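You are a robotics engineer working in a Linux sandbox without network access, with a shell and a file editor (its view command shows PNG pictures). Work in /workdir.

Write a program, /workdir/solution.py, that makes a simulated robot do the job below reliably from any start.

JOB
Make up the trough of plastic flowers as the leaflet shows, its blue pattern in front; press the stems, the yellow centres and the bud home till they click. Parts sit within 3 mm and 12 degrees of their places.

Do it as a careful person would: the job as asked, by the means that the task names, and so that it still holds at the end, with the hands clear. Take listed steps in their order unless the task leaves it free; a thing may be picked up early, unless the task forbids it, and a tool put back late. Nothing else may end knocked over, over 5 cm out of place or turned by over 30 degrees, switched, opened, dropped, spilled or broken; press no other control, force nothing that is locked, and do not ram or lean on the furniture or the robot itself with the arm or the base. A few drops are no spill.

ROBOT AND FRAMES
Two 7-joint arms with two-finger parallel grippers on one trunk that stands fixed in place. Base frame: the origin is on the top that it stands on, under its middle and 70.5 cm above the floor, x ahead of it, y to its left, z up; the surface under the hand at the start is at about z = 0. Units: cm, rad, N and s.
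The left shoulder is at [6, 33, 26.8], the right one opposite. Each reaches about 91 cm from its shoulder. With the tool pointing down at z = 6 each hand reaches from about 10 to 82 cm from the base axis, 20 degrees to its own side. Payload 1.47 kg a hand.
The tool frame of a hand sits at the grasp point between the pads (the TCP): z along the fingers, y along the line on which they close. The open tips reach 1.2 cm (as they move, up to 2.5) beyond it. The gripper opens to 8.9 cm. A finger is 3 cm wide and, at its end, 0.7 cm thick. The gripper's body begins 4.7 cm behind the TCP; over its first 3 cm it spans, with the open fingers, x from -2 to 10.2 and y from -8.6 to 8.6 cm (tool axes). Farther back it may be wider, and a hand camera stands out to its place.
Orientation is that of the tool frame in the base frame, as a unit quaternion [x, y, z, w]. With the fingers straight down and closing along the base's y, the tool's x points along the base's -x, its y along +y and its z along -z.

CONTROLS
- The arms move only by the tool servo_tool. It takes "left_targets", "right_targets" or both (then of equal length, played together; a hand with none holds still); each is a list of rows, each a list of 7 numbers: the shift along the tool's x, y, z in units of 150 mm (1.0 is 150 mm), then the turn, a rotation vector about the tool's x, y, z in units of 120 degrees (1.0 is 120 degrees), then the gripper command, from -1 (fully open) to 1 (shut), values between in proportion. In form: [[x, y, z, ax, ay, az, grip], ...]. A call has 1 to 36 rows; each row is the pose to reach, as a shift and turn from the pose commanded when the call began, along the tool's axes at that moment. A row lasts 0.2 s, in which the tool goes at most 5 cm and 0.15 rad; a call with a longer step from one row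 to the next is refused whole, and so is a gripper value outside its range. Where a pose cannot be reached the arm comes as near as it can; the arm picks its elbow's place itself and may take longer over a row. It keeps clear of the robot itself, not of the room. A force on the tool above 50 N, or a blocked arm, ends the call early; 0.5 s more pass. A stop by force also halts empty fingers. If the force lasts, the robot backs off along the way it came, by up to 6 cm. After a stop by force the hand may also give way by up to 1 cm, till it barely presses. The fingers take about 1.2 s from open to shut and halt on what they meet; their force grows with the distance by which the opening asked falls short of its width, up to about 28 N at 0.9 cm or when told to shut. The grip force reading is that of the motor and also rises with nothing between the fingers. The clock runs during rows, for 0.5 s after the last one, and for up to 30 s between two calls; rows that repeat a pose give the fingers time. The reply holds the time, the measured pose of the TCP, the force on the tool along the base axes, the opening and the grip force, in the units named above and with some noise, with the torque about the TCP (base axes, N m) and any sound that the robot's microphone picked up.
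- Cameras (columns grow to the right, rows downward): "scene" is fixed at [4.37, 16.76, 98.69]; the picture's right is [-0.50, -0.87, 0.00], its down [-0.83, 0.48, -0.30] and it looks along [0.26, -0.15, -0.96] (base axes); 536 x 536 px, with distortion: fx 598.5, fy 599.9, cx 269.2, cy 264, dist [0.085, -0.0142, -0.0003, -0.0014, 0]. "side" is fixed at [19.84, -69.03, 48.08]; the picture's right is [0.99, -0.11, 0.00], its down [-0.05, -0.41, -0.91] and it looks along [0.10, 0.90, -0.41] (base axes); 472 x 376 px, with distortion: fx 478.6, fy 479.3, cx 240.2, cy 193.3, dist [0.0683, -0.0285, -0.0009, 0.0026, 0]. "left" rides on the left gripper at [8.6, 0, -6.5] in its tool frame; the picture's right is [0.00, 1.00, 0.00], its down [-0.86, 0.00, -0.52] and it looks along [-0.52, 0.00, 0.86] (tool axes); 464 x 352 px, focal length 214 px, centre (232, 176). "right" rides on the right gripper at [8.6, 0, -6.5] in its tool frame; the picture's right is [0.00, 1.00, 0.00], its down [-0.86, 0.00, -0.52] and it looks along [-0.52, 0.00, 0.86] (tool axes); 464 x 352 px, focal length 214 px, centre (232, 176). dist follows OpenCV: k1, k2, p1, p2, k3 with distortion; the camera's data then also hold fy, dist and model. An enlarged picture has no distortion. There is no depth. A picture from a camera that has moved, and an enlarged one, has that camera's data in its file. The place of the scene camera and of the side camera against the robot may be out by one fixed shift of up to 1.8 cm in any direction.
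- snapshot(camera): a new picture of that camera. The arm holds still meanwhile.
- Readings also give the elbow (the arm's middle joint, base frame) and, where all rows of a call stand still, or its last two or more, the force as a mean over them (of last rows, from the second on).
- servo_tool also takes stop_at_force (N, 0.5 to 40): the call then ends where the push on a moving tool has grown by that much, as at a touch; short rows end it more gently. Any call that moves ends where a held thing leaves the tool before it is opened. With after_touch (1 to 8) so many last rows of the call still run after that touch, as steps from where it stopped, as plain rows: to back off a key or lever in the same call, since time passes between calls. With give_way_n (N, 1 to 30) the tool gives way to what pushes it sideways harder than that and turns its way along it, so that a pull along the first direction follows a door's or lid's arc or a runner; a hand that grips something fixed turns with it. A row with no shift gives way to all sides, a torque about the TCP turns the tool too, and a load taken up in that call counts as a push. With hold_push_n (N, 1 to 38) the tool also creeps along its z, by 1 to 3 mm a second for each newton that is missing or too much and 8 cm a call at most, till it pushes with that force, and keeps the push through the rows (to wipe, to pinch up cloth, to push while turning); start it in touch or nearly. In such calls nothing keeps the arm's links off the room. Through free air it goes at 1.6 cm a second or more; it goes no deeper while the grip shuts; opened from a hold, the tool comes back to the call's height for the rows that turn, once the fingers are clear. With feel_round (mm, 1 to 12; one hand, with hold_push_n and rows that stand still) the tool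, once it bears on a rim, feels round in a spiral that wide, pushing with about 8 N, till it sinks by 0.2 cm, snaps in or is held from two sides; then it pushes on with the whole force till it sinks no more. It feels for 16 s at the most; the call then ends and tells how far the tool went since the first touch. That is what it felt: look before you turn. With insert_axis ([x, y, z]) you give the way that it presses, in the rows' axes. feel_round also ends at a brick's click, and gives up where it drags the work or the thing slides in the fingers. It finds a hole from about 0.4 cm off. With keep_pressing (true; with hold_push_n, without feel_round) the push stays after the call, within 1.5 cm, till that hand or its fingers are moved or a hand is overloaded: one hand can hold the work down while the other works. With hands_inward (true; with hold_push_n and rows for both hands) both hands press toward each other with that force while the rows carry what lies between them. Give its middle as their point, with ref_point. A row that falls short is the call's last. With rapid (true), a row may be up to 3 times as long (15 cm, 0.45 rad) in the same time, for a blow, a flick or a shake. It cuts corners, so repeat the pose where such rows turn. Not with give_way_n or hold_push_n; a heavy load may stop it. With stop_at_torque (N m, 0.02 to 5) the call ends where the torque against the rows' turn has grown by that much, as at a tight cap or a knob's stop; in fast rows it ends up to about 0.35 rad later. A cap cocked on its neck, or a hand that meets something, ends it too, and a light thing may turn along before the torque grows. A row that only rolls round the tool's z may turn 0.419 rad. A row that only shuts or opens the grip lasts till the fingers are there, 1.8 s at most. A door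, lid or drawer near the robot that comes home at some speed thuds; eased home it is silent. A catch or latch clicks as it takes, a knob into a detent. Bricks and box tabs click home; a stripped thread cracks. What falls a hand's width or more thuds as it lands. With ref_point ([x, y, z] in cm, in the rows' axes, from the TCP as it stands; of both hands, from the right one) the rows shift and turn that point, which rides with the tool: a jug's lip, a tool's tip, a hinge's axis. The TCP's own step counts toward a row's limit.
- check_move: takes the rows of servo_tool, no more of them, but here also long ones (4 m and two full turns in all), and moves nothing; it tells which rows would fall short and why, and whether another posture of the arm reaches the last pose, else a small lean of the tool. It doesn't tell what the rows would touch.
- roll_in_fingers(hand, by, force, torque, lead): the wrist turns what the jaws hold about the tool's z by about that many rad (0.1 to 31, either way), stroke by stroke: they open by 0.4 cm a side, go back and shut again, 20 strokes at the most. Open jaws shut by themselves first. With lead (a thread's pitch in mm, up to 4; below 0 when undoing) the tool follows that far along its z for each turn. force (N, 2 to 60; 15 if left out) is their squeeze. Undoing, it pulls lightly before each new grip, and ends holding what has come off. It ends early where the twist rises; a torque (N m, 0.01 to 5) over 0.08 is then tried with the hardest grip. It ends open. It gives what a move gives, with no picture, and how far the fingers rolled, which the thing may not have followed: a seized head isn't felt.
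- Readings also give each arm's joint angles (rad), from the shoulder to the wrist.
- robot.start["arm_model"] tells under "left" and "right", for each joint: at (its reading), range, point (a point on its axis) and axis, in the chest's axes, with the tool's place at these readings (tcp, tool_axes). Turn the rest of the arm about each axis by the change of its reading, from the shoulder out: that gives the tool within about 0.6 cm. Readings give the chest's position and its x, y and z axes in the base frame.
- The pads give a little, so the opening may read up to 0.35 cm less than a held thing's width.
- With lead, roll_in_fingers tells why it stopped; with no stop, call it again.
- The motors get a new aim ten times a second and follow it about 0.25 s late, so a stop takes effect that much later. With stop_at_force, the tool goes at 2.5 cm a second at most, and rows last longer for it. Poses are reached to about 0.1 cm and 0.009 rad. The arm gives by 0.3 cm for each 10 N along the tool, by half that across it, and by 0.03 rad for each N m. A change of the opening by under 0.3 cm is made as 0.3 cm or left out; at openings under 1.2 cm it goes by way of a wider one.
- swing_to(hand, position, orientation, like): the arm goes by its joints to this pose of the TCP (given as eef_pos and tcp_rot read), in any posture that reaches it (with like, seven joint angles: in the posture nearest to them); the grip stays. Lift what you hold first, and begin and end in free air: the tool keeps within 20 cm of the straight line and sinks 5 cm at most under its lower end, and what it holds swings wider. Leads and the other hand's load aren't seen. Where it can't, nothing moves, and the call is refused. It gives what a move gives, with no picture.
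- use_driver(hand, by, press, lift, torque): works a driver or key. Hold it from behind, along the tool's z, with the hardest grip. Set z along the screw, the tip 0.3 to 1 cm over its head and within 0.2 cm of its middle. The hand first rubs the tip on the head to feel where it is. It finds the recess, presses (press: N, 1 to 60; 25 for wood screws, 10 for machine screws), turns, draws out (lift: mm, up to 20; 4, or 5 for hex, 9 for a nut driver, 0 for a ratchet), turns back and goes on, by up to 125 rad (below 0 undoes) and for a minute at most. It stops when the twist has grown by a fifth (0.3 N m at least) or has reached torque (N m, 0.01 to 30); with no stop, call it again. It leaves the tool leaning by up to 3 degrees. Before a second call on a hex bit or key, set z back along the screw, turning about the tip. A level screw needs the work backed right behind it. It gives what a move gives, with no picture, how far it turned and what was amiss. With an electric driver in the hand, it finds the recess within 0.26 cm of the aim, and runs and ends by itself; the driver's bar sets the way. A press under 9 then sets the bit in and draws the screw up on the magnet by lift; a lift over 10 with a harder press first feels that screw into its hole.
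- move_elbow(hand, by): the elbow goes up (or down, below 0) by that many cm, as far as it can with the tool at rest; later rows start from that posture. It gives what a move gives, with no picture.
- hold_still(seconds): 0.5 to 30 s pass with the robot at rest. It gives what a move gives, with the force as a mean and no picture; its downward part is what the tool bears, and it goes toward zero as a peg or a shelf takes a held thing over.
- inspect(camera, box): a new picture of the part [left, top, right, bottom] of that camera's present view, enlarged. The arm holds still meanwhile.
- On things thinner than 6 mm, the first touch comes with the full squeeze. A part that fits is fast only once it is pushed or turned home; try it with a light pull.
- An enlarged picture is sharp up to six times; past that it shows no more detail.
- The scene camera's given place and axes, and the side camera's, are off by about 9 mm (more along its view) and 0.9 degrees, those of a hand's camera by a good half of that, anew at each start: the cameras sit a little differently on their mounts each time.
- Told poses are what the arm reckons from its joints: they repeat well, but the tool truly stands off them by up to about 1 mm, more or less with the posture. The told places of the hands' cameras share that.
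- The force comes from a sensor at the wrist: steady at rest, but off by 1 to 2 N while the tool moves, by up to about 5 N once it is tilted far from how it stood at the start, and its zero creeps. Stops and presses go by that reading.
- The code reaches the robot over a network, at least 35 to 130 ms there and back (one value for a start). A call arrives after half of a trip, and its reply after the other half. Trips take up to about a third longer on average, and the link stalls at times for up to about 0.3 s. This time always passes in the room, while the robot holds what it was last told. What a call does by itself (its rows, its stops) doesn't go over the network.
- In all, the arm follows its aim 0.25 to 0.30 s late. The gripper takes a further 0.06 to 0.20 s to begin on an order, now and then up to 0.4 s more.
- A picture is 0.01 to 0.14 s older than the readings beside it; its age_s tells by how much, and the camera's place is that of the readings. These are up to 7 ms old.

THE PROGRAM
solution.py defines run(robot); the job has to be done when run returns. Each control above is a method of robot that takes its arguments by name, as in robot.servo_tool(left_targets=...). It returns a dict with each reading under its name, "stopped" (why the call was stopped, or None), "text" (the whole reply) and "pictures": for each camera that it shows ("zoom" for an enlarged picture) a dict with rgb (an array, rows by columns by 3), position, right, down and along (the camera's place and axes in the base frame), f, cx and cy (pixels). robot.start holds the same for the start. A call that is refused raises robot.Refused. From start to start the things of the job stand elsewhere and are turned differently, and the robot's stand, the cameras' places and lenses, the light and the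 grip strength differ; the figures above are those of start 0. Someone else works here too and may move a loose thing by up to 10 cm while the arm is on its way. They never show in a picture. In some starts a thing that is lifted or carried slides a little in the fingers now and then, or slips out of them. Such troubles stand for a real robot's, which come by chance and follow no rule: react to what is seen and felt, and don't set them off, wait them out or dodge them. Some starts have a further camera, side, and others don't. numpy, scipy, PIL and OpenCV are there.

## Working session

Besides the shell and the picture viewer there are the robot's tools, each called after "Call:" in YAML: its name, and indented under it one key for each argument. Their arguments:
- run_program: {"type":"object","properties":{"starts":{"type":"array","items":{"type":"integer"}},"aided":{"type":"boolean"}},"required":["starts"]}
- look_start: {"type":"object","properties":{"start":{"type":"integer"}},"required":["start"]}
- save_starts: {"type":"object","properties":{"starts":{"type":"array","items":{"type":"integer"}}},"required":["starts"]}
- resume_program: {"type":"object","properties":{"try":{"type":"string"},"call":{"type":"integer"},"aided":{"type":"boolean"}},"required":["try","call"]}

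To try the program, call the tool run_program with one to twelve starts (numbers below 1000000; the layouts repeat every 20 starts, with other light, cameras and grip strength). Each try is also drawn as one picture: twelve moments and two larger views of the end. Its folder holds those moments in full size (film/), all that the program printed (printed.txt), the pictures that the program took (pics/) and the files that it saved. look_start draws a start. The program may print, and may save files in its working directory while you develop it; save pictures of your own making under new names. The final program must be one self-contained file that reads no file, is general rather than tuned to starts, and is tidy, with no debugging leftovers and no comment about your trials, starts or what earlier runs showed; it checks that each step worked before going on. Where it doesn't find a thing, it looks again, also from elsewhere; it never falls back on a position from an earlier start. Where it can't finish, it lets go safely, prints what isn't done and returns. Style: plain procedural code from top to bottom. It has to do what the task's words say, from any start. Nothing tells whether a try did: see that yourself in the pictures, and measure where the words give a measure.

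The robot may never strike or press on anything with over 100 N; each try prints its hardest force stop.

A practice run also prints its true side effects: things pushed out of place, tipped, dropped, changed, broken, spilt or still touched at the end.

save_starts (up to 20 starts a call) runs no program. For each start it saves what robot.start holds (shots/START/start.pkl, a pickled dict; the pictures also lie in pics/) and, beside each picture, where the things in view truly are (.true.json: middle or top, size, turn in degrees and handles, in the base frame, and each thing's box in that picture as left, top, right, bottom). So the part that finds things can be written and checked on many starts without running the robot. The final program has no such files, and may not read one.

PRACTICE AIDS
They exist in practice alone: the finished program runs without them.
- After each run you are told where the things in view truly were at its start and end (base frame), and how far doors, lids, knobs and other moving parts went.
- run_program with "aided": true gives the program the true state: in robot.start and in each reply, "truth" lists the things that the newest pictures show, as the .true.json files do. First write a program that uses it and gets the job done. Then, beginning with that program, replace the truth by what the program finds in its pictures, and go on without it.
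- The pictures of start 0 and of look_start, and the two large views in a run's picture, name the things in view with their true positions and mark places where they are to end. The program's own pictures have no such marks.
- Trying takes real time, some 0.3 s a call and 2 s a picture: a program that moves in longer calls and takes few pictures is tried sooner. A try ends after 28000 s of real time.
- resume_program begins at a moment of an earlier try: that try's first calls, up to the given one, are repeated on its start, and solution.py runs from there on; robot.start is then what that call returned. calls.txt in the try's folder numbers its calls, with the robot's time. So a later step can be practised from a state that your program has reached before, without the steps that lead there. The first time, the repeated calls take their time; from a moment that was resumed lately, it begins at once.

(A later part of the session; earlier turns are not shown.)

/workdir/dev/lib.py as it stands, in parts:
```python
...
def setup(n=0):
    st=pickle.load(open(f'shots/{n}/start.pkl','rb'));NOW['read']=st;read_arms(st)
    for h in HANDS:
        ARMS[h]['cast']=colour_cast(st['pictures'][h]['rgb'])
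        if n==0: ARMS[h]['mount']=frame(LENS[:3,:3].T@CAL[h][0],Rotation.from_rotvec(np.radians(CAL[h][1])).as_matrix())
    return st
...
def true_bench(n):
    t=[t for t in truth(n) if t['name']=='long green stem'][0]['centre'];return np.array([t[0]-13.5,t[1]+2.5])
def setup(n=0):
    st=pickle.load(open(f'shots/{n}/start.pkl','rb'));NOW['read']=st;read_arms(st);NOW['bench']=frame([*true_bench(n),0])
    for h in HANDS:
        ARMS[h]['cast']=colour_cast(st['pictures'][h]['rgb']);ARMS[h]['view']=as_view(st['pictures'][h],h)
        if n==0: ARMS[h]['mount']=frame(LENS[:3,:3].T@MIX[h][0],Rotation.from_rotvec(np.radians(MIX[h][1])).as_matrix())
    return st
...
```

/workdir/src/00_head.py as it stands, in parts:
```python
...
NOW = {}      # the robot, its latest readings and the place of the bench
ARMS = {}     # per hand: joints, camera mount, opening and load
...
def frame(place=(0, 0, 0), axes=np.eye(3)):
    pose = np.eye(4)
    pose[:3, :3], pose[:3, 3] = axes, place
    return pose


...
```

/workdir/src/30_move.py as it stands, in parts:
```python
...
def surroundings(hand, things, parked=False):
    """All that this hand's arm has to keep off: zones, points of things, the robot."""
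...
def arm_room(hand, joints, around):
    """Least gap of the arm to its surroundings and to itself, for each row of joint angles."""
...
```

```bash
cd /workdir && cat src/55_find.py src/40_see.py
```

```text
# ---------------------------------------------------------------- finding the parts

TOPS = dict(rack=(2, 9.5, 3), trough=(10.75, 4.1, SOIL))


def ground(points, inset=0.25):
    """Height of the table, the board, the rack or the soil under each point."""
    tops = on_bench([BOARD]) + [(thing['pose'], TOPS[thing['kind']]) for thing in all_but() if thing['kind'] in TOPS]
    height = np.zeros(points.shape[:-1])
    for pose, (x, y, z) in tops:
        height = np.maximum(height, (abs(carry(inv(pose), points)[..., :2]) < [x - inset, y - inset]).all(-1) * (pose[2, 3] + z))
    return height


def resting(kind, pose):
    cloud = carry(pose, SHAPES[kind]['cloud'])
    return shifted(pose, (ground(cloud) - cloud[:, 2]).max() * UP)


def middle_of(thing):
    return carry(thing['pose'], SHAPES[thing['kind']]['middle'])


def attitudes(kind, upright):
    """Ways in which a part may lie, as rotations."""
    period = SHAPES[kind]['period']
    slopes = [90] if kind in RODS else [0] if upright else [0, 18, 36, 54, 72, 90, 108, 126, 144, 162, 180]
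    step = 4 if kind in RODS else 20
    angles = [(turn, slope, spin - turn * (period != ROUND)) for slope in slopes
              for turn in np.linspace(0, 360, max(1, round(360 / step * np.sin(np.radians(slope)))), endpoint=False)
              for spin in np.linspace(0, period, round(period / 15), endpoint=False)]
    return Rotation.from_euler('ZYZ', angles, degrees=True).as_matrix()


def likely_poses(kind, colour, place, views, others, axes, count):
    """Of these attitudes, resting near the place, the few whose silhouettes best cover the colour."""
    form, cell = SHAPES[kind], 0.2
    reach = 0.7 * form['radius'] + 0.3
    shifts = level_grid((0, 0), (reach, reach), max(cell, reach / 14), 0).reshape(-1, 3)
    clouds = np.einsum('hij,nj->hni', axes, form['cloud'] - form['middle']) + [*place[:2], 0]
    heights = (ground(clouds[:, ::3], 0.6) - clouds[:, ::3, 2]).max(1)
    clouds[..., 2] += heights[:, None]
    middle = np.r_[place[:2], np.median(heights)]
    inner, outer = int((form['radius'] + 0.8) / cell), int(1.45 * reach / cell) + 1
    score = np.zeros((len(axes), len(shifts)), np.float32)
    for view in views:
        lens = eye(view)[:3, 3]
        sight, span = unit(middle - lens), np.linalg.norm(middle - lens)
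        across = unit(np.cross(sight, eye(view)[:3, 0]))
        plane = np.array([across, np.cross(sight, across)])
        grid = middle + level_grid((0, 0), [(inner + outer) * cell] * 2, cell, 0)[..., :2] @ plane
        windows = np.lib.stride_tricks.sliding_window_view(votes(view, colour, grid, others), [2 * inner + 1] * 2)
        windows = windows[tuple(np.round(shifts @ plane.T / cell).astype(int).T + outer)].reshape(len(shifts), -1)
        cells = (clouds - lens) @ plane.T * (span / cell / ((clouds - lens) @ sight))[..., None]
        cells = np.clip(np.round(cells).astype(int) + inner, 1, 2 * inner - 1)
        masks = np.zeros((len(axes), 2 * inner + 1, 2 * inner + 1), np.uint8)
        masks[np.arange(len(axes))[:, None], cells[..., 0], cells[..., 1]] = 1
        masks = cv2.morphologyEx(masks.reshape(-1, 2 * inner + 1), cv2.MORPH_CLOSE, np.ones((2, 2)), anchor=(0, 0))
        score += masks.reshape(len(axes), -1).astype(np.float32) @ windows.T.astype(np.float32)
    chosen = []
    for k in np.argsort(-score.max(1)):
        if all(axes[k, :, 2] @ axes[j, :, 2] < 0.87 for j in chosen):
            chosen.append(k)
        if len(chosen) == count:
            break
    return [frame(np.r_[place[:2], heights[k]] + shifts[score[k].argmax()], axes[k]) @ frame(-form['middle']) for k in chosen]


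def settled(kind, colour, pose, views, others):
    """Fit a loose part, and keep it to what it rests on; returns its pose and how well it fits."""
    form = SHAPES[kind]
    pose, share = fit(form, colour, pose, views, others, doubt=(0.5, 0.5, 0.5, 15, 15, 15), reaches=(0.5, 0.4, 0.3, 0.2, 0.12))
    middle = carry(pose, form['middle'])
    if form['period'] == ROUND:
        pose = frame(middle) @ turned('z', np.degrees(np.arctan2(pose[1, 2], pose[0, 2]))) @ turned('y', tilt(pose)) @ frame(-form['middle'])
    flat = frame(middle) @ turned('z', heading(pose)) @ frame(-form['middle'])
    if tilt(pose) < 9 and abs(resting(kind, flat)[2, 3] - flat[2, 3]) < 0.4:
        level, found = fit(form, colour, resting(kind, flat), views, others, doubt=(0.5, 0.5, 0.02, 0.5, 0.5, 15), reaches=(0.3, 0.2, 0.12))
        if found > share - 0.08:
            return level, found + 0.04
    hover = pose[2, 3] - resting(kind, pose)[2, 3]
    return shifted(pose, -hover * UP * (abs(hover) < 0.25)), share - 0.25 * np.clip(abs(hover) - 0.25, 0, 1)


def without(views, colour, *ignored):
    """The views made blind to known things of this colour, and the points of all that may hide a part."""
    things = all_but(*ignored) + [ARMS[hand]['load'] for hand in HANDS if ARMS[hand]['load'] is not None]
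    things = [thing for thing in things if not any(thing is other for other in ignored)]
    return [blind_to(view, [thing for thing in things if thing['colour'] == colour]) for view in views], points_of(things)


def identify(kinds, colour, place, views, others):
    """Which of these kinds lies near the place, how, and how well that fits."""
    near = level_grid(place[:2], (2, 2), 0.5, place[2])
    seen = [in_sight(view, near, others).mean() * (view['f'] / pixels(view, place)[1]) ** 0.3 for view in views]
    views = [views[k] for k in np.argsort(seen)[::-1][:4] if seen[k] > 0.5 * max(seen)]
    others = others[np.linalg.norm(others[:, :2] - place[:2], axis=1) < 6 + others[:, 2]]
    best = (None, None, 0.)
    for upright in (True, False):
        for kind in kinds:
            if upright and kind in RODS + ('centre',):
                continue
            for guess in likely_poses(kind, colour, place, views[:3], others, attitudes(kind, upright), 5):
                best = max(best, (kind, *settled(kind, colour, guess, views, others)), key=lambda result: result[2])
        if best[2] > 0.85 and tilt(best[1]) < 2:
            break
    return best


def missing():
    wanted = [(kind, colour) for kind, colour, _ in LEAFLET]
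    for thing in THINGS:
        if (thing['kind'], thing['colour']) in wanted:
            wanted.remove((thing['kind'], thing['colour']))
    return wanted


def find_parts(views):
    """Search the views for the parts whose places are not known, and add them to the things."""
    grid = level_grid(NOW['bench'][:2, 3], (26, 38), 0.25, 0)
    grid[..., 2] = ground(grid) + 0.9
    free = np.min([np.linalg.norm(grid[..., :2] - ARMS[hand]['shoulder'][:2], axis=2) for hand in HANDS], axis=0) > 7
    for colour in COLOURS:
        if not any(own == colour for _, own in missing()):
            continue
        blind, others = without(views, colour)
        ballots = np.array([votes(view, colour, grid, others, on_bench(FURNITURE)) for view in blind])
        vivid = [np.linalg.norm(chroma(sample(view['smooth'], pixels(view, grid)[0])), axis=2) for view in blind]
        share = (np.maximum(ballots, 0) * np.clip(1.5 * np.array(vivid), 0, 1)).sum(0) / (abs(ballots).sum(0) + 0.5)
        share = ndimage.gaussian_filter(share * free, 2)
        for _ in range(24):
            kinds = sorted({kind for kind, own in missing() if own == colour})
            if not kinds or share.max() < 0.2:
                break
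            place = peak = grid.reshape(-1, 3)[share.argmax()]
            for _ in range(4):
                weights = share ** 2 * (np.linalg.norm(grid[..., :2] - place[:2], axis=2) < 2.5)
                place = np.tensordot(weights, grid, 2) / weights.sum()
            kind, pose, found = identify(kinds, colour, place, blind, others)
            spent = np.array([place, peak])
            if found > 0.55:
                THINGS.append(dict(kind=kind, colour=colour, pose=pose, share=found))
                spent = np.vstack([spent, points_of(THINGS[-1:])[:-1]])
                blind, others = without(views, colour)
            share[cKDTree(spent[:, :2]).query(grid[..., :2], distance_upper_bound=1.3)[0] < 1.3] = 0


def find_rods(views):
    """Search for missing stems, and the bud, where they stand upright; tell them by their outlines and heights."""
    kinds = [kind for kind, _ in missing() if kind in RODS]
    blind, others = without(views, 'green')
    grid = level_grid(carry(NOW['bench'], [3, 0, 0])[:2], (16, 28), 0.2, 0)
    score = ndimage.gaussian_filter(sum(votes(view, 'green', grid + z * UP, others) for view in blind for z in range(5, 13)), 1)
    heights, fits, scores = np.arange(8, 20, 0.25), [], []
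    while kinds and len(fits) < len(kinds) + 4 and score.max() > 8:
        place = grid.reshape(-1, 3)[score.argmax()] + BOARD_TOP * UP
        score[np.linalg.norm(grid - place, axis=2) < 3] = 0
        green = sum(votes(view, 'green', place + heights[None, :, None] * UP, others)[0] for view in blind)
        fits.append([fit(SHAPES[kind], 'green', frame(place), blind, others, doubt=(0.3, 0.3, 0.03, 0.5, 0.5, 0.01), reaches=(0.4, 0.3, 0.2))
                     for kind in kinds])
        scores.append([share + green[heights < (14.2 if kind == 'bud' else SHAPES[kind]['height'])].sum() / 300
                       for kind, (_, share) in zip(kinds, fits[-1])])
    for slot, k in zip(*linear_sum_assignment(np.reshape(scores, (len(fits), len(kinds))), maximize=True)):
        if fits[slot][k][1] > 0.3:
            THINGS.append(dict(kind=kinds[k], colour='green', pose=fits[slot][k][0]))


def place_rack():
    """The rack lies along the row in which the stems and the bud stand at the start."""
    places = np.array([thing['pose'][:3, 3] for thing in THINGS if thing['kind'] in RODS])
    if len(places) < len(RODS):
        raise Trouble('the stems were not all found in their rack')
    along = np.linalg.svd(places - places.mean(0))[2][0]
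    THINGS.append(dict(kind='rack', colour='wood', pose=frame([*places.mean(0)[:2], BOARD_TOP]) @ turned('z', np.degrees(np.arctan2(-along[0], along[1])))))

# ---------------------------------------------------------------- seeing

LENS = frame([8.63, 0, -6.52]) @ turned('y', -31.15) @ turned('z', 90)
# Each colour is a stretch of (log red/green, log green/blue), from pale to deep.
HUES = [('green', (-0.17, 0.20), (-0.80, 1.00)), ('green', (-0.30, 0.27), (-1.00, 0.78)),
        ('red', (0.55, 0.04), (1.50, -0.03)), ('pink', (0.27, -0.15), (1.30, -0.70)),
        ('orange', (0.33, 0.62), (0.85, 1.20)), ('yellow', (0.09, 0.72), (0.13, 1.60)),
        ('wood', (0.09, 0.20), (0.15, 0.42)), ('grey', (0.02, 0.00), (-0.08, 0.03)),
        ('room', (-0.20, 0.05), (-0.70, 0.22)), ('room', (-0.25, -0.08), (-1.40, -0.30))]
COLOURS = ('green', 'red', 'pink', 'orange', 'yellow')
WOOD = np.array([0.13, 0.28])
WHITE = 205   # so much blue is only in what is white
SHARP = 0.15
NEAR = (0.35, 0.3, 0.2, 0.12, 0.08)   # how far a fit searches, round by round, from a good guess


def chroma(rgb):
    logs = np.log(rgb + 10.)
    return logs[..., :2] - logs[..., 1:]


def colour_cast(rgb):
    """How far the board's colour in this picture lies from its usual one."""
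    values = chroma(rgb[::3, ::3].astype(np.float32))[rgb[::3, ::3].max(2) > 50]
    middle = WOOD
    for _ in range(10):
        near = values[np.linalg.norm(values - middle, axis=1) < 0.13]
        if len(near) < 300:
            return np.zeros(2)
        middle = near.mean(0)
    return middle - WOOD


def likeness(view, colour):
    """For each pixel, from 0 to 1, how surely it has this colour."""
    if colour not in view['maps']:
        smooth = view['smooth']
        light = smooth.mean(2)
        usual = np.percentile(light[::4, ::4], 70)
        if colour == 'dark':
            lead = (0.58 * usual - light) / (0.05 * usual + 1)
        else:
            glare = np.clip((smooth[..., :2].min(2, keepdims=True) - 220) / 26, 0, 1)
            values = (chroma(smooth) - view['cast'].astype(np.float32)) * (1 + glare * np.float32([0, 1.8]))
            own, other = np.full((2, *light.shape), 9, np.float32)
            for name, pale, deep in HUES:
                x, y = values[..., 0] - pale[0], values[..., 1] - pale[1]
                dx, dy = deep[0] - pale[0], deep[1] - pale[1]
                share = np.clip((x * dx + y * dy) / (dx * dx + dy * dy), 0, 1)
                nearest = own if name == colour else other
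                np.minimum(nearest, np.hypot(x - share * dx, y - share * dy), out=nearest)
            lead = np.minimum((other - own) / 0.035, (smooth.max(2) - 14) / 3)
            if colour == 'wood':
                lead = np.minimum(lead, (WHITE - smooth[..., 2]) / 4)
            if colour == 'yellow':
                lead = np.where(glare[..., 0] > 0, np.maximum(lead, 0), lead)
        view['maps'][colour] = (0.5 + 0.5 * np.tanh(lead / 2)).astype(np.float32)
    return view['maps'][colour]


def as_view(picture, hand=None):
    told = frame(picture['position'], np.array([picture['right'], picture['down'], picture['along']]).T)
    if hand:
        axes = Rotation.from_matrix([tool(hand)[:3, :3], (told @ inv(LENS))[:3, :3]]).mean().as_matrix()
        told = frame(tool(hand)[:3, 3], axes) @ LENS
    return dict(hand=hand, told=told, f=picture['f'], centre=np.array([picture['cx'], picture['cy']]) - 0.5,
                size=np.array(picture['rgb'].shape[1::-1]), maps={}, dist=picture.get('dist', (0, 0)),
                smooth=cv2.GaussianBlur(picture['rgb'].astype(np.float32), (0, 0), 0.9),
                cast=ARMS[hand]['cast'] if hand else colour_cast(picture['rgb']),
                gap=opening(hand) if hand else None)


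def view_from(hand, pose):
    """The whole view that the hand's camera would have with the tool at this pose."""
    return dict(ARMS[hand]['view'], told=pose @ LENS, gap=opening(hand))


def look(hand, points=None, margin=1.0):
    """A new view from the hand's camera, enlarged to these points and a margin round them."""
    if not NOW['settled']:
        order('hold_still', seconds=0.5)
    if points is None:
        return as_view(order('snapshot', camera=hand)['pictures'][hand], hand)
    whole = view_from(hand, tool(hand))
    spots, depth = pixels(whole, points)
    rim = (margin * whole['f'] / depth)[:, None]
    low, high = np.clip((spots - rim).min(0), 0, whole['size']), np.clip((spots + rim).max(0), 0, whole['size'])
    half = whole['size'] * np.clip(((high - low) / whole['size']).max(), 1 / 6, 0.99) / 2
    middle = np.clip((low + high) / 2, half, whole['size'] - half)
    box = np.round(np.r_[middle - half, middle + half]).astype(int).tolist()
    return as_view(order('inspect', camera=hand, box=box)['pictures']['zoom'], hand)


def eye(view):
    """The camera's true pose, from the told one and its measured seat on the hand."""
    return view['told'] @ ARMS[view['hand']]['mount'] if view['hand'] else view['told']


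def tool_in(view):
    return view['told'] @ inv(LENS)


def in_tool(view):
    """The same view with the tool frame as its world, for what rides with the hand."""
    return dict(view, told=LENS)


def pixels(view, points):
    """Where points fall in a view, and their depth."""
    seen = carry(inv(eye(view)), points)
    depth = np.maximum(seen[..., 2], 0.5)
    flat = seen[..., :2] / depth[..., None]
    square = np.minimum((flat ** 2).sum(-1, keepdims=True), 2)
    return flat * (1 + view['dist'][0] * square + view['dist'][1] * square ** 2) * view['f'] + view['centre'], depth


def within(view, spots, border=0):
    return ((spots > border) & (spots < view['size'] - 1 - border)).all(-1)


def sample(image, spots):
    return cv2.remap(image, np.clip(spots, -9, 9999).astype(np.float32), None, cv2.INTER_LINEAR)


def silhouette(view, form, pose, scale=1.0):
    spots = (pixels(view, carry(pose, form['points']))[0] + 0.5) * scale - 0.5
    mask = np.zeros((view['size'][::-1] * scale).astype(int), np.uint8)
    for corners in np.round(np.clip(spots, -2e4, 2e4) * 8).astype(np.int32)[form['faces']]:
        cv2.fillConvexPoly(mask, corners, 1, shift=3)
    return mask


def outline(view, form, pose, count=200):
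    """Points of a shape that lie on its outline in a view, and the outward directions there."""
    spots = pixels(view, carry(pose, form['points']))[0]
    a, b, c = spots[form['faces']].transpose(1, 0, 2)
    facing = (b - a)[:, 0] * (c - a)[:, 1] > (b - a)[:, 1] * (c - a)[:, 0]
    one, two = form['beside'].T
    edges = form['edges'][(facing[one] != facing[two]) | (one == two)]
    lines = spots[edges[:, 1]] - spots[edges[:, 0]]
    ends = np.r_[0, np.cumsum(np.minimum(np.linalg.norm(lines, axis=1), 3000))]
    marks = np.arange(0.5, ends[-1], 2.5)
    k = np.searchsorted(ends, marks) - 1
    share = ((marks - ends[k]) / (ends[k + 1] - ends[k]))[:, None]
    points = form['points'][edges[k, 0]] * (1 - share) + form['points'][edges[k, 1]] * share
    spots, across = pixels(view, carry(pose, points))[0], unit(lines[k] @ [[0, 1], [-1, 0]])
    keep = np.flatnonzero(within(view, spots, 7))
    mask = silhouette(view, form, pose)
    left, right = (mask[tuple(np.round(spots[keep] + s * across[keep]).astype(int).T[::-1])].astype(int) for s in (-2, 2))
    across[keep] *= (left - right)[:, None]
    keep = keep[left != right]
    keep = keep[np.linspace(0, len(keep) - 1, min(count, len(keep))).astype(int)]
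    return points[keep], across[keep]


def finger_zones(gap):
    tip, y = tip_reach(gap), gap / 2
    zones = [(frame([0, 0, -12]), (3, 5.3, 7.7))]
    for side in (1, -1):
        zones += [(frame([0, side * (y + 0.35), tip - 2.05]), (1.56, 0.41, 2.11)),
                  (frame([0, side * (y + 1.0), tip - 2.4]), (0.81, 0.36, 1.76)),
                  (frame([0, side * (y + 2.2), tip - 7]), (2.15, 2.1, 3.15))]
    return zones


def in_sight(view, points, others=(), zones=(), fingers=True):
    """Which points the camera sees past its own fingers, the points of other things and zones."""
    spots, depth = pixels(view, points)
    free = within(view, spots, 1)
    if 'blind' in view:
        free[free] = view['blind'][tuple(spots[free].round().astype(int).T[::-1])] == 0
    if fingers and view['hand']:
        zones = [*zones, *((tool_in(view) @ pose, half) for pose, half in finger_zones(view['gap']))]
    for pose, half in zones:
        origin = carry(inv(pose), eye(view)[:3, 3])
        rays = carry(inv(pose), points) - origin + 1e-9
        a, b = (-np.array(half) - origin) / rays, (half - origin) / rays
        enter, leave = np.minimum(a, b).max(-1), np.maximum(a, b).min(-1)
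        free &= ~((enter < leave) & (enter < 1) & (leave > 0))
    if len(others) and free.any():
        cell = 0.15 * view['f'] / np.median(depth[free])
        near, theirs = pixels(view, others)
        shown = within(view, near, -cell)
        nearest = np.full((view['size'] / cell).astype(int) + 4, 999, np.float32)
        np.minimum.at(nearest, tuple((near[shown] / cell + 1).astype(int).T), theirs[shown])
        nearest = cv2.erode(nearest, np.ones((3, 3)))
        free[free] = nearest[tuple((spots[free] / cell + 1).astype(int).T)] > depth[free] - 0.2
    return free


def blind_to(view, things):
    """The same view without the places where these things are, be they in front or behind."""
    blind = np.zeros(view['size'][::-1], np.uint8)
    for thing in things:
        form = SHAPES[thing['kind']]
        spot, depth = pixels(view, carry(thing['pose'], form['middle']))
        if depth > 3 and within(view, spot, -2 * form['radius'] * view['f'] / depth):
            width = 2 * int(0.22 * view['f'] / depth + 1.5) + 1
            blind |= cv2.dilate(silhouette(view, form, thing['pose']), np.ones((width, width)))
    return dict(view, blind=blind)


def find_edges(view, colour, spots, across, reach, any_edge):
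    """How far out from each spot the colour ends, in pixels, and whether it plainly does.

    With any_edge, a sharp change of shade counts too, though for less.
    """
    steps = np.arange(-reach - 5, reach + 6)
    line = spots[:, None] + steps[:, None] * across[:, None]
    aside = across[:, None] @ [[0, 1], [-1, 0]]
    shade = sum(sample(view['smooth'], line + s * aside) for s in (-1, 0, 1)) / 3
    slope = np.linalg.norm(np.gradient(np.sqrt(shade + 20), axis=1), axis=2)
    alike = ndimage.uniform_filter1d(sample(likeness(view, colour), line), 3, axis=1)
    drop = alike[:, 1:-9] - alike[:, 9:-1]
    if colour == 'green':
        vivid = ndimage.uniform_filter1d(np.linalg.norm(chroma(shade), axis=2), 3, axis=1)
        drop = np.maximum(drop, alike[:, 1:-9] * (vivid[:, 1:-9] - vivid[:, 9:-1]))
    drop = np.maximum(drop, 0.35 * any_edge * (slope[:, 5:-5] > SHARP))
    peak = (slope[:, 5:-5] >= slope[:, 4:-6]) & (slope[:, 5:-5] >= slope[:, 6:-4])
    score = peak * np.sqrt(slope[:, 5:-5]) * (drop > 0.3) * drop * within(view, line[:, 5:-5], 5) / (1 + (steps[5:-5] / reach) ** 2)
    rows, best = np.arange(len(spots)), score.argmax(1)
    before, at, after = (slope[rows, best + 5 + s] for s in (-1, 0, 1))
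    return best - reach + np.clip((after - before) / (2 * (2 * at - before - after) + 1e-6), -0.5, 0.5), score.max(1) > 0


def fit(form, colour, pose, views, others=(), doubt=(1, 1, 1, 20, 20, 20), reaches=(0.7, 0.5, 0.3, 0.2, 0.12, 0.08),
        fingers=True, pivot=None, stretch=1e-4, any_edge=False):
    """Move a shape till its outline lies on the edges of its colour in all the views.

    doubt is how far off the given pose may be along and about the axes of the pivot, a frame on the shape,
    and stretch how far off its size may be. Each view may also show the outline a little shifted or swollen.
    Returns the pose and the share of the visible outline that was found.
    """
    pivot = frame(form['middle']) if pivot is None else pivot
    start, change, drift = pose @ pivot, np.zeros(7), np.zeros((len(views), 3))
    prior = 1 / np.r_[doubt[:3], np.radians(doubt[3:]), stretch, [0.025] * drift.size] ** 2

    def placed(by):
        return nudged(start, by[:6]) @ np.diag([*[1 + by[6]] * 3, 1]) @ inv(pivot)

    found = 0.
    for reach in reaches:
        rows, gaps, weights, good, total = [], [], [], 0, 0
        now, varied = placed(change), [placed(change + step) for step in np.eye(7) * 1e-4]
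        for k, view in enumerate(views):
            points, across = outline(view, form, now)
            free = in_sight(view, carry(now, points), others, fingers=fingers)
            points, across = points[free], across[free]
            if len(points) < 8:
                continue
            spots, depth = pixels(view, carry(now, points))
            size = depth / view['f']
            spots_now = spots + (drift[k, :2] + drift[k, 2] * across) / size[:, None]
            gap, plain = find_edges(view, colour, spots_now, across, int(np.clip(reach / size.mean(), 2, 70)), any_edge)
            row = np.zeros((len(points), len(prior)))
            for j, other in enumerate(varied):
                row[:, j] = ((pixels(view, carry(other, points))[0] - spots) * across).sum(1) * size / 1e-4
            row[:, 7 + 3 * k:10 + 3 * k] = np.c_[across, np.ones(len(points))]
            rows.append(row[plain])
            gaps.append((gap * size)[plain])
            weights.append(np.full(plain.sum(), 40 / max(len(points), 60) / (0.012 + 0.2 * size.mean()) ** 2))
            good += (plain & (abs(gap) * size < 0.04 + size)).sum()
            total += len(points)
        if not total or sum(map(len, gaps)) < 8:
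            return pose, 0.
        rows, gaps, weights = np.vstack(rows), np.concatenate(gaps), np.concatenate(weights)
        step, state = np.zeros(len(prior)), np.r_[change, drift.ravel()]
        for width in reach * np.array([0.6, 0.4, 0.25, 0.2]):
            trust = weights / (1 + ((gaps - rows @ step) / width) ** 2) ** 2
            step = np.linalg.solve(rows.T * trust @ rows + np.diag(prior), rows.T * trust @ gaps - prior * state)
        change, drift, found = change + step[:7], drift + step[7:].reshape(-1, 3), good / total
    return nudged(start, change[:6]) @ inv(pivot), found
```

```bash
cd /workdir && cat src/25_shapes.py && cat dev/ed.py dev/lib.py dev/why2.py dev/t17.py && cat dev/dryplan.py
```

```text
FOOT = [(0.01, 0), (0.38, 0), (0.49, 0.15), (0.49, 3.7)]
COLLAR = 4.06
PIN = 3.65
SOIL = 6.2
ROUND = 15
RODS = ('short', 'long', 'medium', 'bud')   # in the order of their holes
HOLES = np.array([[-7.5, 0, SOIL], [0, 0, SOIL], [7.5, 0, SOIL], [4.0, 2.4, SOIL]])
BLOOMS = ('red', 'pink', 'orange')
# The lines of the leaflet, in its order: kind, colour and hole.
LEAFLET = ([(RODS[hole], 'green', hole) for hole in (0, 2, 1)]
           + [(kind, 'green', hole) for kind in ('leaf', 'calyx') for hole in (0, 2, 1)]
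           + [(kind, BLOOMS[hole], hole) for kind in ('large', 'small') for hole in (0, 2, 1)]
           + [('centre', 'yellow', hole) for hole in (0, 2, 1)] + [('bud', 'green', 3)])
STACK = dict(calyx=0, large=1.16, small=1.76, centre=2.36)   # heights on the pin
FOOT_DEPTH = 2.5


def stem(length):
    shaft = [(0.7, 3.85), (0.7, COLLAR), (0.42, COLLAR), (0.42, length - PIN)]
    pin = [(0.26, length - PIN), (0.26, length - 0.12), (0.19, length), (0.01, length)]
    return shape(lathe(FOOT + shaft + pin, 14), period=ROUND)


def pads(gap):
    """The ends of the fingers in the tool frame."""
    pieces = []
    for side in (0, 180):
        pose = turned('z', side) @ frame([0.06 * (1 - side / 90), gap / 2, tip_reach(gap) - 2.03]) @ turned('x', -90)
        pieces += brick(1.5, 1.95, 0, 0.2, 0.28, pose) + brick(1.5, 2.06, 0.2, 0.7, 0.18, pose) + brick(0.72, 1.3, 0.7, 1.39, 0.35, pose)
    return shape(pieces)


SHAPES = dict(
    board=shape(brick(14.5, 27, 0, 0.8, pose=frame([3, 0, 0])), step=2),
    rack=shape(brick(2, 9.5, 0, 3)),
    trough=shape(slab([(10.4, 3.75, 0), (10.75, 4.1, 6.8), (10.4, 3.75, 6.8), (10.4, 3.75, SOIL), (0.01, 0.01, SOIL)], 0.6), period=360),
    short=stem(11.8), medium=stem(14.8), long=stem(17.8),
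    bud=shape(lathe(FOOT + [(0.36, 3.7), (0.36, 14.8), (0.75, 15.33)], 14),
              lathe([(0.75, 15.33), (0.8, 15.93), (0.98, 16.64), (0.81, 17.62), (0.19, 18.54), (0.01, 18.54)]), period=ROUND),
    leaf=shape(hub(0.79, 1.37) + petals(2, [
        [0.66, 0.52, 0.21, 0.02, -0.11], [1.21, 0.92, 0.94, -0.11, 0.12], [1.73, 1.18, 1.15, -0.03, 0.18],
        [2.35, 1.45, 1.09, 0.05, 0.2], [3.01, 1.62, 0.72, 0.09, 0.12], [3.61, 1.53, 0.12, 0.02, 0.03]]), period=180),
    calyx=shape(hub(0.8, 1.16) + petals(5, [
        [0.56, 0.66, 0.11, 0.04, 0.05], [0.92, 0.78, 0.41, -0.07, 0.09], [1.19, 0.88, 0.47, -0.04, 0.05],
        [1.5, 0.99, 0.42, -0.05, 0], [1.79, 1.02, 0.3, 0.08, 0.01]]), period=72),
    large=shape(hub(0.61, 0.6) + petals(6, [
        [0.55, 0.22, 0.3, 0.08, 0], [1.61, 0.48, 0.84, 0.15, -0.04], [2.49, 0.73, 1.22, 0.39, -0.11],
        [2.67, 1.01, 1.39, 0.38, -0.06], [2.82, 1.63, 1.18, 0.2, -0.09], [2.94, 2.06, 0.84, 0.12, 0.03],
        [3.0, 2.27, 0.43, 0.06, 0.01]]), period=60),
    small=shape(hub(0.61, 0.6) + petals(5, [
        [0.55, 0.2, 0.33, 0.11, 0], [1.29, 0.35, 0.78, 0.24, -0.03], [1.72, 0.45, 1.05, 0.35, -0.04],
        [1.85, 0.83, 1.14, 0.35, -0.09], [1.98, 1.43, 0.92, 0.26, 0.1], [2.04, 1.78, 0.65, 0.11, -0.07],
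        [2.06, 1.86, 0.28, 0.05, 0.01]]), period=72),
    centre=shape(lathe([(0.01, 0), (0.805, 0), (0.805, 1.57), (0.4, 1.99), (0.01, 1.99)]), period=ROUND))

def sub(p,*pairs):
    p='/workdir/'+p;s=open(p).read()
    for a,b in zip(pairs[::2],pairs[1::2]):
        assert s.count(a)==1,(p,a,s.count(a));s=s.replace(a,b)
    open(p,'w').write(s)
def cut(p,a,b,new):
    p='/workdir/'+p;s=open(p).read();i=s.index(a);j=s.index(b,i+1) if b else len(s);open(p,'w').write(s[:i]+new+s[j:])
import sys,os,pickle,json,time
os.chdir('/workdir')
def load_src(*names):
    for n in names: exec(compile(open(f'src/{n}.py').read(),n,'exec'),globals())
import glob
load_src(*[os.path.basename(f)[:-3] for f in sorted(glob.glob('src/*.py'))])
np.set_printoptions(suppress=True,linewidth=200,precision=3)
CAL={'left':([-0.137,0.599,-0.192],[-0.289,0.195,-0.317]),'right':([-0.548,0.447,0.88],[-0.203,-0.086,-0.054])}
def setup(n=0):
    st=pickle.load(open(f'shots/{n}/start.pkl','rb'));NOW['read']=st;read_arms(st)
    for h in HANDS:
        ARMS[h]['cast']=colour_cast(st['pictures'][h]['rgb'])
        if n==0: ARMS[h]['mount']=frame(LENS[:3,:3].T@CAL[h][0],Rotation.from_rotvec(np.radians(CAL[h][1])).as_matrix())
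    return st
def V(d):
    if 'rgb' not in d: d['rgb']=cv2.imdecode(d['jpg'],1)
    NOW['read']=d['read'];return as_view(d,d['hand'])
def draw(view,form,pose,colour=None,others=(),k=1.0,gam=0.8,text=''):
    im=(255*(np.clip(view['smooth'][:,:,::-1],0,255)/255)**gam).astype(np.uint8);im=cv2.resize(im,None,fx=k,fy=k,interpolation=cv2.INTER_CUBIC)
    pts=carry(pose,outline(view,form,pose,600)[0])
    if len(pts):
        fr=in_sight(view,pts,others)
        for u,f in zip(pixels(view,pts)[0],fr): cv2.circle(im,tuple(np.round(((u+.5)*k-.5)*8).astype(int).tolist()),4,(255,255,255) if f else (255,0,0),-1,cv2.LINE_AA,3)
    cv2.putText(im,text,(3,14),0,0.5,(0,255,255),1)
    return im
def sheet(ims,cols,out='dev/v.png'):
    H=max(i.shape[0] for i in ims);W=max(i.shape[1] for i in ims)
    ims=[np.pad(i,((0,H-i.shape[0]),(0,W-i.shape[1]),(0,0))) for i in ims]
    while len(ims)%cols: ims.append(ims[0]*0)
    cv2.imwrite(out,np.vstack([np.hstack(ims[j:j+cols]) for j in range(0,len(ims),cols)]))
def ps(p): return f"{p[:3,3]} tilt {tilt(p):.1f} hd {heading(p):.1f}"
def truth(n):
    d={}
    for f in glob.glob(f'shots/{n}/pics/*.true.json'):
        for t in json.load(open(f))['things']: d[(t['name'],tuple(t['centre']))]=t
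    return list(d.values())
def true_bench(n):
    t=[t for t in truth(n) if t['name']=='long green stem'][0]['centre'];return np.array([t[0]-13.5,t[1]+2.5])
def setup(n=0):
    st=pickle.load(open(f'shots/{n}/start.pkl','rb'));NOW['read']=st;read_arms(st);NOW['bench']=frame([*true_bench(n),0])
    for h in HANDS:
        ARMS[h]['cast']=colour_cast(st['pictures'][h]['rgb']);ARMS[h]['view']=as_view(st['pictures'][h],h)
        if n==0: ARMS[h]['mount']=frame(LENS[:3,:3].T@MIX[h][0],Rotation.from_rotvec(np.radians(MIX[h][1])).as_matrix())
    return st
MIX={'left':([-0.094,0.567,-0.048],[-0.402,0.253,-0.485]),'right':([-0.517,0.302,0.951],[-0.248,0.145,0.015])}
def survey_log(n):
    setup(n%20);L=pickle.load(open(sorted(glob.glob(f'runs/01[789]_start{n}/log.pkl'))[-1],'rb'))
    for h in HANDS: ARMS[h]['mount'],ARMS[h]['cast']=L[-1][h]
    vs=[V(d) for d in L[:-1]];NOW['unknown']=[]
    return vs,[vs[k] for k in(1,4,6,8,12,15,17,19)]
DEBUG=1
def replay(run):
    """log of a run: returns (pictures, end); call at(entry) to restore the things"""
    d=run if '/' in str(run) else os.path.dirname(sorted(glob.glob(f'runs/*_start{run}/log.pkl'))[-1])
    n=int(d.split('start')[-1]);setup(n%20);L=pickle.load(open(d+'/log.pkl','rb'));E=L[-1]
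    for h in HANDS: ARMS[h]['mount'],ARMS[h]['cast']=E['arms'][h]
    NOW.update(bench=E['bench'],unknown=[],clicks=0,whim=0.,chance=np.random.default_rng(0))
    NOW['shunned']=Counter();choose_parking()
    return L[:-1],E
def surroundings0(hand):
    import copy
    return surroundings(hand,[])
def at(L,e,count):
    THINGS[:]=[dict(t) for t in e['things']]
    for h in HANDS:
        ARMS[h]['load']=None
        if e['load'][h]: ARMS[h]['load']=next(t for t in THINGS if t['kind']==e['load'][h]['kind'] and np.allclose(t['pose'],e['load'][h]['pose']))
    return [V(d) for d in L[e['n']-count:e['n']]]
def note(*a): pass
def calls(E,t0,t1): return [c for c in E['calls'] if t0<=c[2]['time']<=t1]
def things_at(E,t):
    e=([v for v in E['views'] if v['time']<=t] or E['views'][:1])[-1]
    THINGS[:]=[dict(x) for x in e['things']]
    for h in HANDS: ARMS[h]['load']=None
def tru(L,t,name=''):
    d=[d for d in L if d['read']['time']<=t and d.get('truth')][-1]
    return d['read']['time'],[(x['name'],x['centre'],x['yaw'],x['tilt']) for x in d['truth'] if name in x['name']]
exec(open('/workdir/dev/why.py').read())
def blame(hand,q,ar):
    P=arm_points(hand,q)[0];out=[]
    for k,(inward,half) in enumerate(ar['zones']):
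        g=np.linalg.norm(np.maximum(abs(carry(inward,P))-half,0),axis=1)-ARM_BALLS[:,3];out.append((g.min(),f'z{k}/L{ARM_LINK[g.argmin()]}'))
    R=ar['robot'];g=cdist(P,R[:,:3])-R[:,3]-ARM_BALLS[:,3,None];g[ARM_LINK<4,ar['others']:]=99;i,j=np.unravel_index(g.argmin(),g.shape);out.append((g.min(),('col' if j>=ar['others'] else 'other')+f'/L{ARM_LINK[i]}'))
    g=ar['sketch'].query(P)[0]-ARM_BALLS[:,3];out.append((g.min(),f'things/L{ARM_LINK[g.argmin()]}'))
    r=arm_room(hand,q,ar)[0];m=min(out)
    return m[1] if m[0]<r+0.05 else 'self'
def explain(t,roughs=(False,True)):
    print('--',t['kind'],t['colour'],middle_of(t),'T',round(tilt(t['pose'])),'axis',t['pose'][:3,2],'bench',NOW['bench'][:2,3])
    A={h:surroundings(h,all_but(t),parked=True) for h in HANDS};around=dict(A['left'],robot=A['left']['robot'][A['left']['others']:])
    for rough in roughs:
        S={}
        for h in holds(t['kind'],rough):
            for c,P in taking_stances(h,t['pose'],around): S.setdefault(roughly('x',P),(h,P))
        print(' rough',rough,len(S),'stances')
        for hand in HANDS:
            C=Counter();best=[]
            for h,P in S.values():
                Q=postures(hand,P,120)
                if not len(Q): C['no ik']+=1;continue
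                Q=Q[agility(hand,Q)>STIFF]
                if not len(Q): C['stiff']+=1;continue
                r=arm_room(hand,Q,A[hand])
                if r.max()<.5: b=blame(hand,Q[r.argmax()],A[hand]);C[b]+=1;best.append((round(r.max(),1),b,lean(P),yaw(P)));continue
                cs=best_postures(hand,[shifted(P,5*UP),P],A[hand])[1]
                if not len(cs): C['no glide']+=1;continue
                w=way_out(P,hand_balls(round(h['width']+LET_GO,1)),load_balls(h,h['grasp']),A[hand],True)
                if not w: C['no way out']+=1;continue
                if not len(best_postures(hand,[*w[::-1],P],A[hand])[0]): C['no glide out']+=1;continue
                C['OK']+=1;best.append((9,round(cs[0]),lean(P),yaw(P)))
            print('  ',hand,dict(C),[tuple(float(x) if not isinstance(x,str) else x for x in b) for b in sorted(best,key=lambda b:-b[0])[:5]])
def from_log(n,t,kind,run='030'):
    L,E=replay(f'runs/{run}_start{n}');THINGS[:]=[dict(x) for x in E['things']] if t is None else [];NOW['read']=dict(NOW['read'])
    if t is not None: things_at(E,t)
    for hand in HANDS: NOW['read'][hand+'_joint angles']=ARMS[hand]['park']
    return [x for x in loose_parts() if x['kind']==kind]
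import traceback,re
def run(robot):
    NOW.update(robot=robot, read=robot.start, settled=True, clicks=0, whim=0., shunned=Counter(), chance=np.random.default_rng(0))
    R=[]
    try:
        get_ready();park('right');park('left');look('left');order('snapshot',camera='scene');say('parked',joints_now('left'))
        hand='right'
        for yaw in range(0,360,40):
            P=shifted(downward(yaw),[26,18,32])
            try:
                if not go_to(hand,[P],4.5): say(hand,yaw,'no');continue
            except Trouble as e: say(hand,yaw,e);continue
            for z,ang,out in ((2.5,-10,0),(2.5,-10,8),(2.5,-35,8),(2.5,-10,18),(2.5,-35,28)):
                u=np.array([np.cos(np.radians(ang)),np.sin(np.radians(ang)),0]);A=frame(axes=Rotation.from_rotvec(np.radians(out)*np.cross(UP,u)).as_matrix())@downward(yaw)
                ps=[shifted(A,[24,24,z])]+[shifted(A,[6,33,z]+u*d) for d in np.linspace(18,4.4,35)]
                t=order('check_move',**rows_for(hand,inv(tool(hand))@ps))['text']
                R.append((hand,yaw,z,(ang,out),ps,t,joints_now('left'),joints_now('right')))
        go_to_lookouts('left');say('back',NOW.get('swings'))
    except Exception: say(traceback.format_exc()[-900:])
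    pickle.dump(R,open('probe.pkl','wb'));finish()
"""plan all 19 moves on the mock's true world: dryplan.py starts..."""
exec(open('/workdir/dev/why.py').read())
note=lambda *a:0
def pick_up(p,goal):
    global txt,last
    last=p;h=p['hold'];P=p['put'][0]@h['grasp'];p['thing']['handy']=False
    if p['cost']>22+15*(not p['direct']) or not p['direct'] or os.environ.get('ALL'): txt+=f" {p['thing']['kind'][:3]}:{p['hand'][0]}{p['cost']:.0f}/{lean(p['way'][0])}{'s'*(len(p['way'])>2)}>{lean(p['put'][0])}"+('' if p['direct'] else f'T{tilt(P):.0f}')
    return p
def put_down(hand):
    t=last['thing'];P=last['put'][0]@last['hold']['grasp'];t['pose']=resting(t['kind'],frame(P[:3,3])@turned('z',heading(P))) if tilt(P)<(40 if t['kind']=='centre' else 95) else P
examine=lambda *a:0;go_over=lambda t:0;holding_hand=lambda:0
for n in map(int,sys.argv[1:]):
    world(n);txt='';t0=time.time()
    for j,(kind,colour,hole) in enumerate(LEAFLET):
        k=len(txt)
        for t in loose_parts():
            if t['kind'] not in RODS+(kind,): bring_out(t)
        try:
            for _ in range(5):
                fetch(kind,colour,hole);t=last['thing']
                if last['direct']: break
        except Trouble:
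            t=[t for t in loose_parts() if (t['kind'],t['colour'])==(kind,colour)][0];txt+=f" NONE-{kind}{(middle_of(t)-B[:3,3]).round(0)}T{tilt(t['pose']):.0f}"
        if len(txt)>k: txt+=f'@{j}'
        t.update(pose=seat(kind,hole)[0],hole=hole)
    print(n,f'{time.time()-t0:.0f}s',txt,flush=True)
```

```bash
cd /workdir && export OMP_NUM_THREADS=1 OPENBLAS_NUM_THREADS=1 && cat dev/why.py && cat dev/log.py && cat dev/t11.py && cat > /tmp/p1.py <<'E'
exec(open('/workdir/dev/lib.py').read())
setup(0);NOW['unknown']=[]
ARMS['right']['park'] = np.array([-0.4, -0.6, 0, 2.0, 0, 1.7, 0]) * ARMS['right']['signs']
turns=np.arange(0.25,2.9,0.2);print(' '*10,turns)
for x in (25.5,30.5):
  for y in (8,13,18,23):
    NOW['bench']=frame([x,y,0])
    sweep = np.array([[turn, -0.2, 0, 1.3, 0, 2.0, 0] for turn in turns]) * ARMS['left']['signs']
    print(x,y,arm_room('left', sweep, surroundings('left', [], parked=True)).round(1))
print({n:tuple(true_bench(n)) for n in range(20)})
E
python /tmp/p1.py
```

```text
exec(open('/workdir/dev/lib.py').read())
src=open('dev/mock.py').read();src=src[src.index("st=pickle.load"):src.index("def tris")].replace('ground(','ground0(')
lean=lambda P:round(np.degrees(np.arctan2(P[2,0],-P[2,2])));yaw=lambda P:round(np.degrees(np.arctan2(P[0,1],-P[1,1])))%360
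def world(n,upto=0):
    global W,B,TR
    N=n;setup(N);G=dict(globals(),N=n,rng=np.random.default_rng(N));exec(src,G);W,B,TR=G['W'],G['B'],G['TR'];THINGS[:]=W
    NOW.update(unknown=[],whim=0,shunned=Counter(),chance=np.random.default_rng(0));NOW['read']=dict(NOW['read'])
    if N==15 and os.environ.get('TURN'): TR['pose']=B@frame([0,0,.8])@turned('z',-90)
    choose_parking()
    for hand in HANDS: NOW['read'][hand+'_joint angles']=ARMS[hand]['park']
    for kind,colour,hole in LEAFLET[:upto]:
        t=[t for t in THINGS if (t['kind'],t['colour'])==(kind,colour) and 'hole' not in t][0];t.update(pose=seat(kind,hole)[0],hole=hole)
def near(x,y): return min(W,key=lambda t:np.linalg.norm(middle_of(t)[:2]-B[:2,3]-[x,y]))
def why(t,pose=None,drop=None,mx=14):
    A={h:surroundings(h,all_but(t),parked=True) for h in HANDS};res={}
    for h in holds(t['kind']):
        for c,P in stances(h,t['pose'] if pose is None else pose,A['left'],drop):
            k=(lean(P),yaw(P))
            if k not in res or res[k][0]>c+h['cost']: res[k]=(c+h['cost'],h,P)
    out={}
    for k in sorted(res):
        c,h,P=res[k];s=''
        for hd in HANDS:
            n=len(postures(hd,P));b=best_postures(hd,[shifted(P,6*UP),P],A[hd])[1]
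            s+=f'{hd[0]}{b[0]:.0f}' if len(b) else hd[0].upper() if n else ''
        out.setdefault(k[0],[]).append(f"{k[1]}:{c:.0f}{s}{'' if approach(h,P,A['left']) is not None else '!'}")
    for k,v in out.items(): print('  lean',k,' '.join(v[:8]))

import pickle,time
LOG=[];CALLS=[];_order=order
def order(control,**a):
    try: r=_order(control,**a)
    except Trouble as e:
        say('REFUSED',str(e)[:330],*([joints_now(a['hand']),np.array(a['like'])] if 'like' in a else []));raise
    if 'left_eef_pos' in r: CALLS.append((control,a,{k:v for k,v in r.items() if k not in('pictures','truth','arm_model')}))
    extra=[l for l in r.get('text','').split('\n') if l and not l.startswith(('left_','right_','chest','time','left joints','right joints','heard','picture','zoom'))]
    if control=='swing_to' and (r['stopped'] or abs(joints_now(a['hand'])-a['like']).max()>0.25): say('SWING',r['stopped'],joints_now(a['hand']),np.array(a['like']))
    extra=[l for l in extra if 'hardest' not in l and 'so far' not in l]
    if control=='check_move' and 'short' in r['text']: say('CHECK',r['text'][:200],tool(list(a)[0][:-8])[:3,3])
    if control=='swing_to': NOW['swings']=NOW.get('swings',0)+1
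    if control=='servo_tool' and extra and not (r['stopped'] and 'force' in r['stopped'] and 'stop_at_force' in a): say('TEXT',r['stopped'],str(extra)[:260])
    if any(l.startswith('heard') for l in r.get('text','').split('\n')): say([l for l in r['text'].split('\n') if l.startswith('heard')])
    if control in('snapshot','inspect'):
        d=dict(list(r['pictures'].values())[0] if control=='snapshot' else r['pictures']['zoom']);d['tag']=NOW.get('tag','');d['hand']=a['camera'];d['truth']=r.get('truth')
        d['read']={k:v for k,v in NOW['read'].items() if k not in('pictures','text','truth','arm_model')}
        d['jpg']=cv2.imencode('.jpg',d.pop('rgb'),[1,97,cv2.IMWRITE_JPEG_SAMPLING_FACTOR,cv2.IMWRITE_JPEG_SAMPLING_FACTOR_444])[1];LOG.append(d)
    return r
def dump(): pickle.dump(LOG,open('log.pkl','wb'))
def attempt(f,*a,**k):
    try: f(*a,**k);return True
    except Trouble as e: print('FAIL',str(e)[:200])
def brief(tag,hand):
    r=NOW['read'];extra=[l for l in r['text'].split('\n') if l and not l.startswith(('left_','right_','chest','time','left joints','right joints','stopped in'))]
    print(tag,round(r['time'],1),np.array(r[hand+'_eef_pos']),'F',np.array(r[hand+'_contact_force']),'gap',round(r[hand+'_finger_gap'],2),r[hand+'_grasp_force'],(r['stopped'] or '')[:40],extra or '')
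def watch(hand,P,dist,yaw,lean,up=-8.):
    R=downward(yaw,lean);a=np.radians(31.2+up);pose=shifted(R,np.array(P)-carry(R,[8.6,0,-6.5]+dist*np.array([-np.sin(a),0,np.cos(a)])))
    if hand_room([pose],carried_balls(hand),surroundings(hand,all_but()))[0]<1: raise Trouble('no room')
    go_to(hand,[pose])
np.set_printoptions(suppress=True,linewidth=200,precision=2)
NOTES=open('notes.txt','w') if __import__('os').getcwd()!='/workdir' else None
VIEWS=[]
def say(*a): print(f"{NOW['read']['time']:.0f}",*a,file=NOTES,flush=True)
def _lean(P): return round(np.degrees(np.arctan2(P[2,0],-P[2,2])))
def _yaw(P): return round(np.degrees(np.arctan2(P[0,1],-P[1,1])))%360
def _shot(tag,views,form,pose,old):
    ims=[]
    for v in views:
        im=np.ascontiguousarray(np.clip(v['smooth'][:,:,::-1],0,255).astype(np.uint8))
        if 'blind' in v: im[::3,::3][v['blind'][::3,::3]>0]=(255,0,0)
        for u in pixels(v,carry(pose,outline(v,form,pose,160)[0]))[0]: cv2.circle(im,tuple(np.round(u*8).astype(int).tolist()),6,(255,255,255),-1,cv2.LINE_AA,3)
        cv2.putText(im,f"{NOW['read']['time']:.0f} {tag}",(3,14),0,0.5,(0,255,255),1);ims.append(im)
    for k,im in enumerate(ims): cv2.imwrite(f"n_{NOW['read']['time']:06.1f}_{tag.split()[0]}_{k}.jpg",im)
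    VIEWS.append(dict(tag=tag,time=NOW['read']['time'],n=len(LOG),pose=pose,old=old,things=[{k:v for k,v in t.items()} for t in THINGS],load={h:ARMS[h]['load'] and dict(ARMS[h]['load']) for h in HANDS}))
def note(what,*a):
    if what in('examine','pin','holes','grasp'):
        t,pose,share,views=a[:4];tag=f"{what}-{t['kind']} s{share:.2f}"+(f" w{a[5]:.2f}" if len(a)>5 else '')
        if pose is None: say(tag);return
        m=SHAPES[t['kind']]['middle'] if what!='pin' else SHAPES[t['kind']]['height']*UP
        if what=='grasp': m=0*m
        d=carry(pose,m)-carry(t['pose'],m);r=np.degrees(Rotation.from_matrix(pose[:3,:3]@t['pose'][:3,:3].T).as_rotvec())
        say(tag,carry(pose,m),'d',d,'r',r.round(0),f"T{tilt(pose):.0f}" if what=='examine' else f"gap {opening(views[0]['hand'])}" if what=='grasp' else '');_shot(tag,views,a[4] if len(a)>4 else SHAPES[t['kind']],pose,t['pose'])
    elif what=='grip':
        h,p,t=a;say('GRIP',t['kind'],t['colour'],h,f"c{p['cost']:.0f} lean {_lean(tool(h))} yaw {_yaw(tool(h))} w{p['hold']['width']:.2f} gap {opening(h)} F{NOW['read'][h+'_grasp_force']}",force(h),'off',(tool(h)-p['way'][0])[:3,3],'seat' if p['direct'] else 'stage')
    elif what=='thread':
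        h,o,left,entry,aim=a;say('thread',o,f'left {left:.2f} entry {entry:.2f} lean {_lean(aim)} yaw {_yaw(aim)}','off',(tool(h)-aim)[:2,3],force(h))
    elif what=='push':
        h,s,b,n,c=a;say('push',n,c,force(h),(tool(h)-s)[:3,3])
    elif what=='down':
        h,t=a;say('down',t['pose'][:3,3],f'lean {_lean(tool(h))} yaw {_yaw(tool(h))}',force(h))
    elif what=='seat':
        t,g=a;o=inv(g)@t['pose'];say('SEAT',t['kind'],t['hole'],o[:3,3],f"T{tilt(o):.0f} spin {wrapped(heading(o),SHAPES[t['kind']]['period']):.0f}",t.get('home'))
    elif what=='TROUBLE' and not isinstance(a[0],Trouble): say(what,__import__('traceback').format_exc()[-700:])
    else: say(what,*a)
def finish():
    LOG.append(dict(tag='end',arms={h:(ARMS[h]['mount'],ARMS[h].get('cast')) for h in HANDS},bench=NOW.get('bench'),views=VIEWS,things=THINGS,calls=CALLS));dump()
import traceback
_run=run
def run(robot):
    try: _run(robot);say('END swings',NOW.get('swings'))
    except Exception: say(traceback.format_exc()[-900:]);print(traceback.format_exc()[-300:])
    finally: finish()
           [0.25 0.45 0.65 0.85 1.05 1.25 1.45 1.65 1.85 2.05 2.25 2.45 2.65 2.85]
25.5 8 [ 0.6  2.4  4.   4.   4.   3.7  2.4  0.8 -0.7 -2.1 -3.1 -3.6 -3.2 -2.1]
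25.5 13 [ 1.5  2.8  4.   4.   4.   4.   4.   4.   4.   2.5  1.2  0.  -0.9 -1.1]
25.5 18 [4.  3.2 4.  4.  4.  4.  4.  4.  4.  4.  4.  4.  3.8 3.2]
25.5 23 [4. 4. 4. 4. 4. 4. 4. 4. 4. 4. 4. 4. 4. 4.]
30.5 8 [ 4.   4.   4.   4.   4.   4.   3.6  2.   0.6 -0.3 -0.6 -0.1  1.   2.5]
30.5 13 [4.  4.  4.  4.  4.  4.  4.  4.  4.  3.6 2.6 2.  2.1 2.9]
30.5 18 [4. 4. 4. 4. 4. 4. 4. 4. 4. 4. 4. 4. 4. 4.]
30.5 23 [4. 4. 4. 4. 4. 4. 4. 4. 4. 4. 4. 4. 4. 4.]
{0: (np.float64(30.5), np.float64(8.0)), 1: (np.float64(30.5), np.float64(18.0)), 2: (np.float64(30.5), np.float64(18.0)), 3: (np.float64(30.5), np.float64(13.0)), 4: (np.float64(25.5), np.float64(23.0)), 5: (np.float64(25.5), np.float64(8.0)), 6: (np.float64(30.5), np.float64(18.0)), 7: (np.float64(30.5), np.float64(13.0)), 8: (np.float64(30.5), np.float64(13.0)), 9: (np.float64(30.5), np.float64(8.0)), 10: (np.float64(30.5), np.float64(13.0)), 11: (np.float64(30.5), np.float64(8.0)), 12: (np.float64(30.5), np.float64(13.0)), 13: (np.float64(30.5), np.float64(13.0)), 14: (np.float64(30.5), np.float64(13.0)), 15: (np.float64(25.5), np.float64(8.0)), 16: (np.float64(30.5), np.float64(13.0)), 17: (np.float64(30.5), np.float64(13.0)), 18: (np.float64(30.5), np.float64(23.0)), 19: (np.float64(30.5), np.float64(8.0))}
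```

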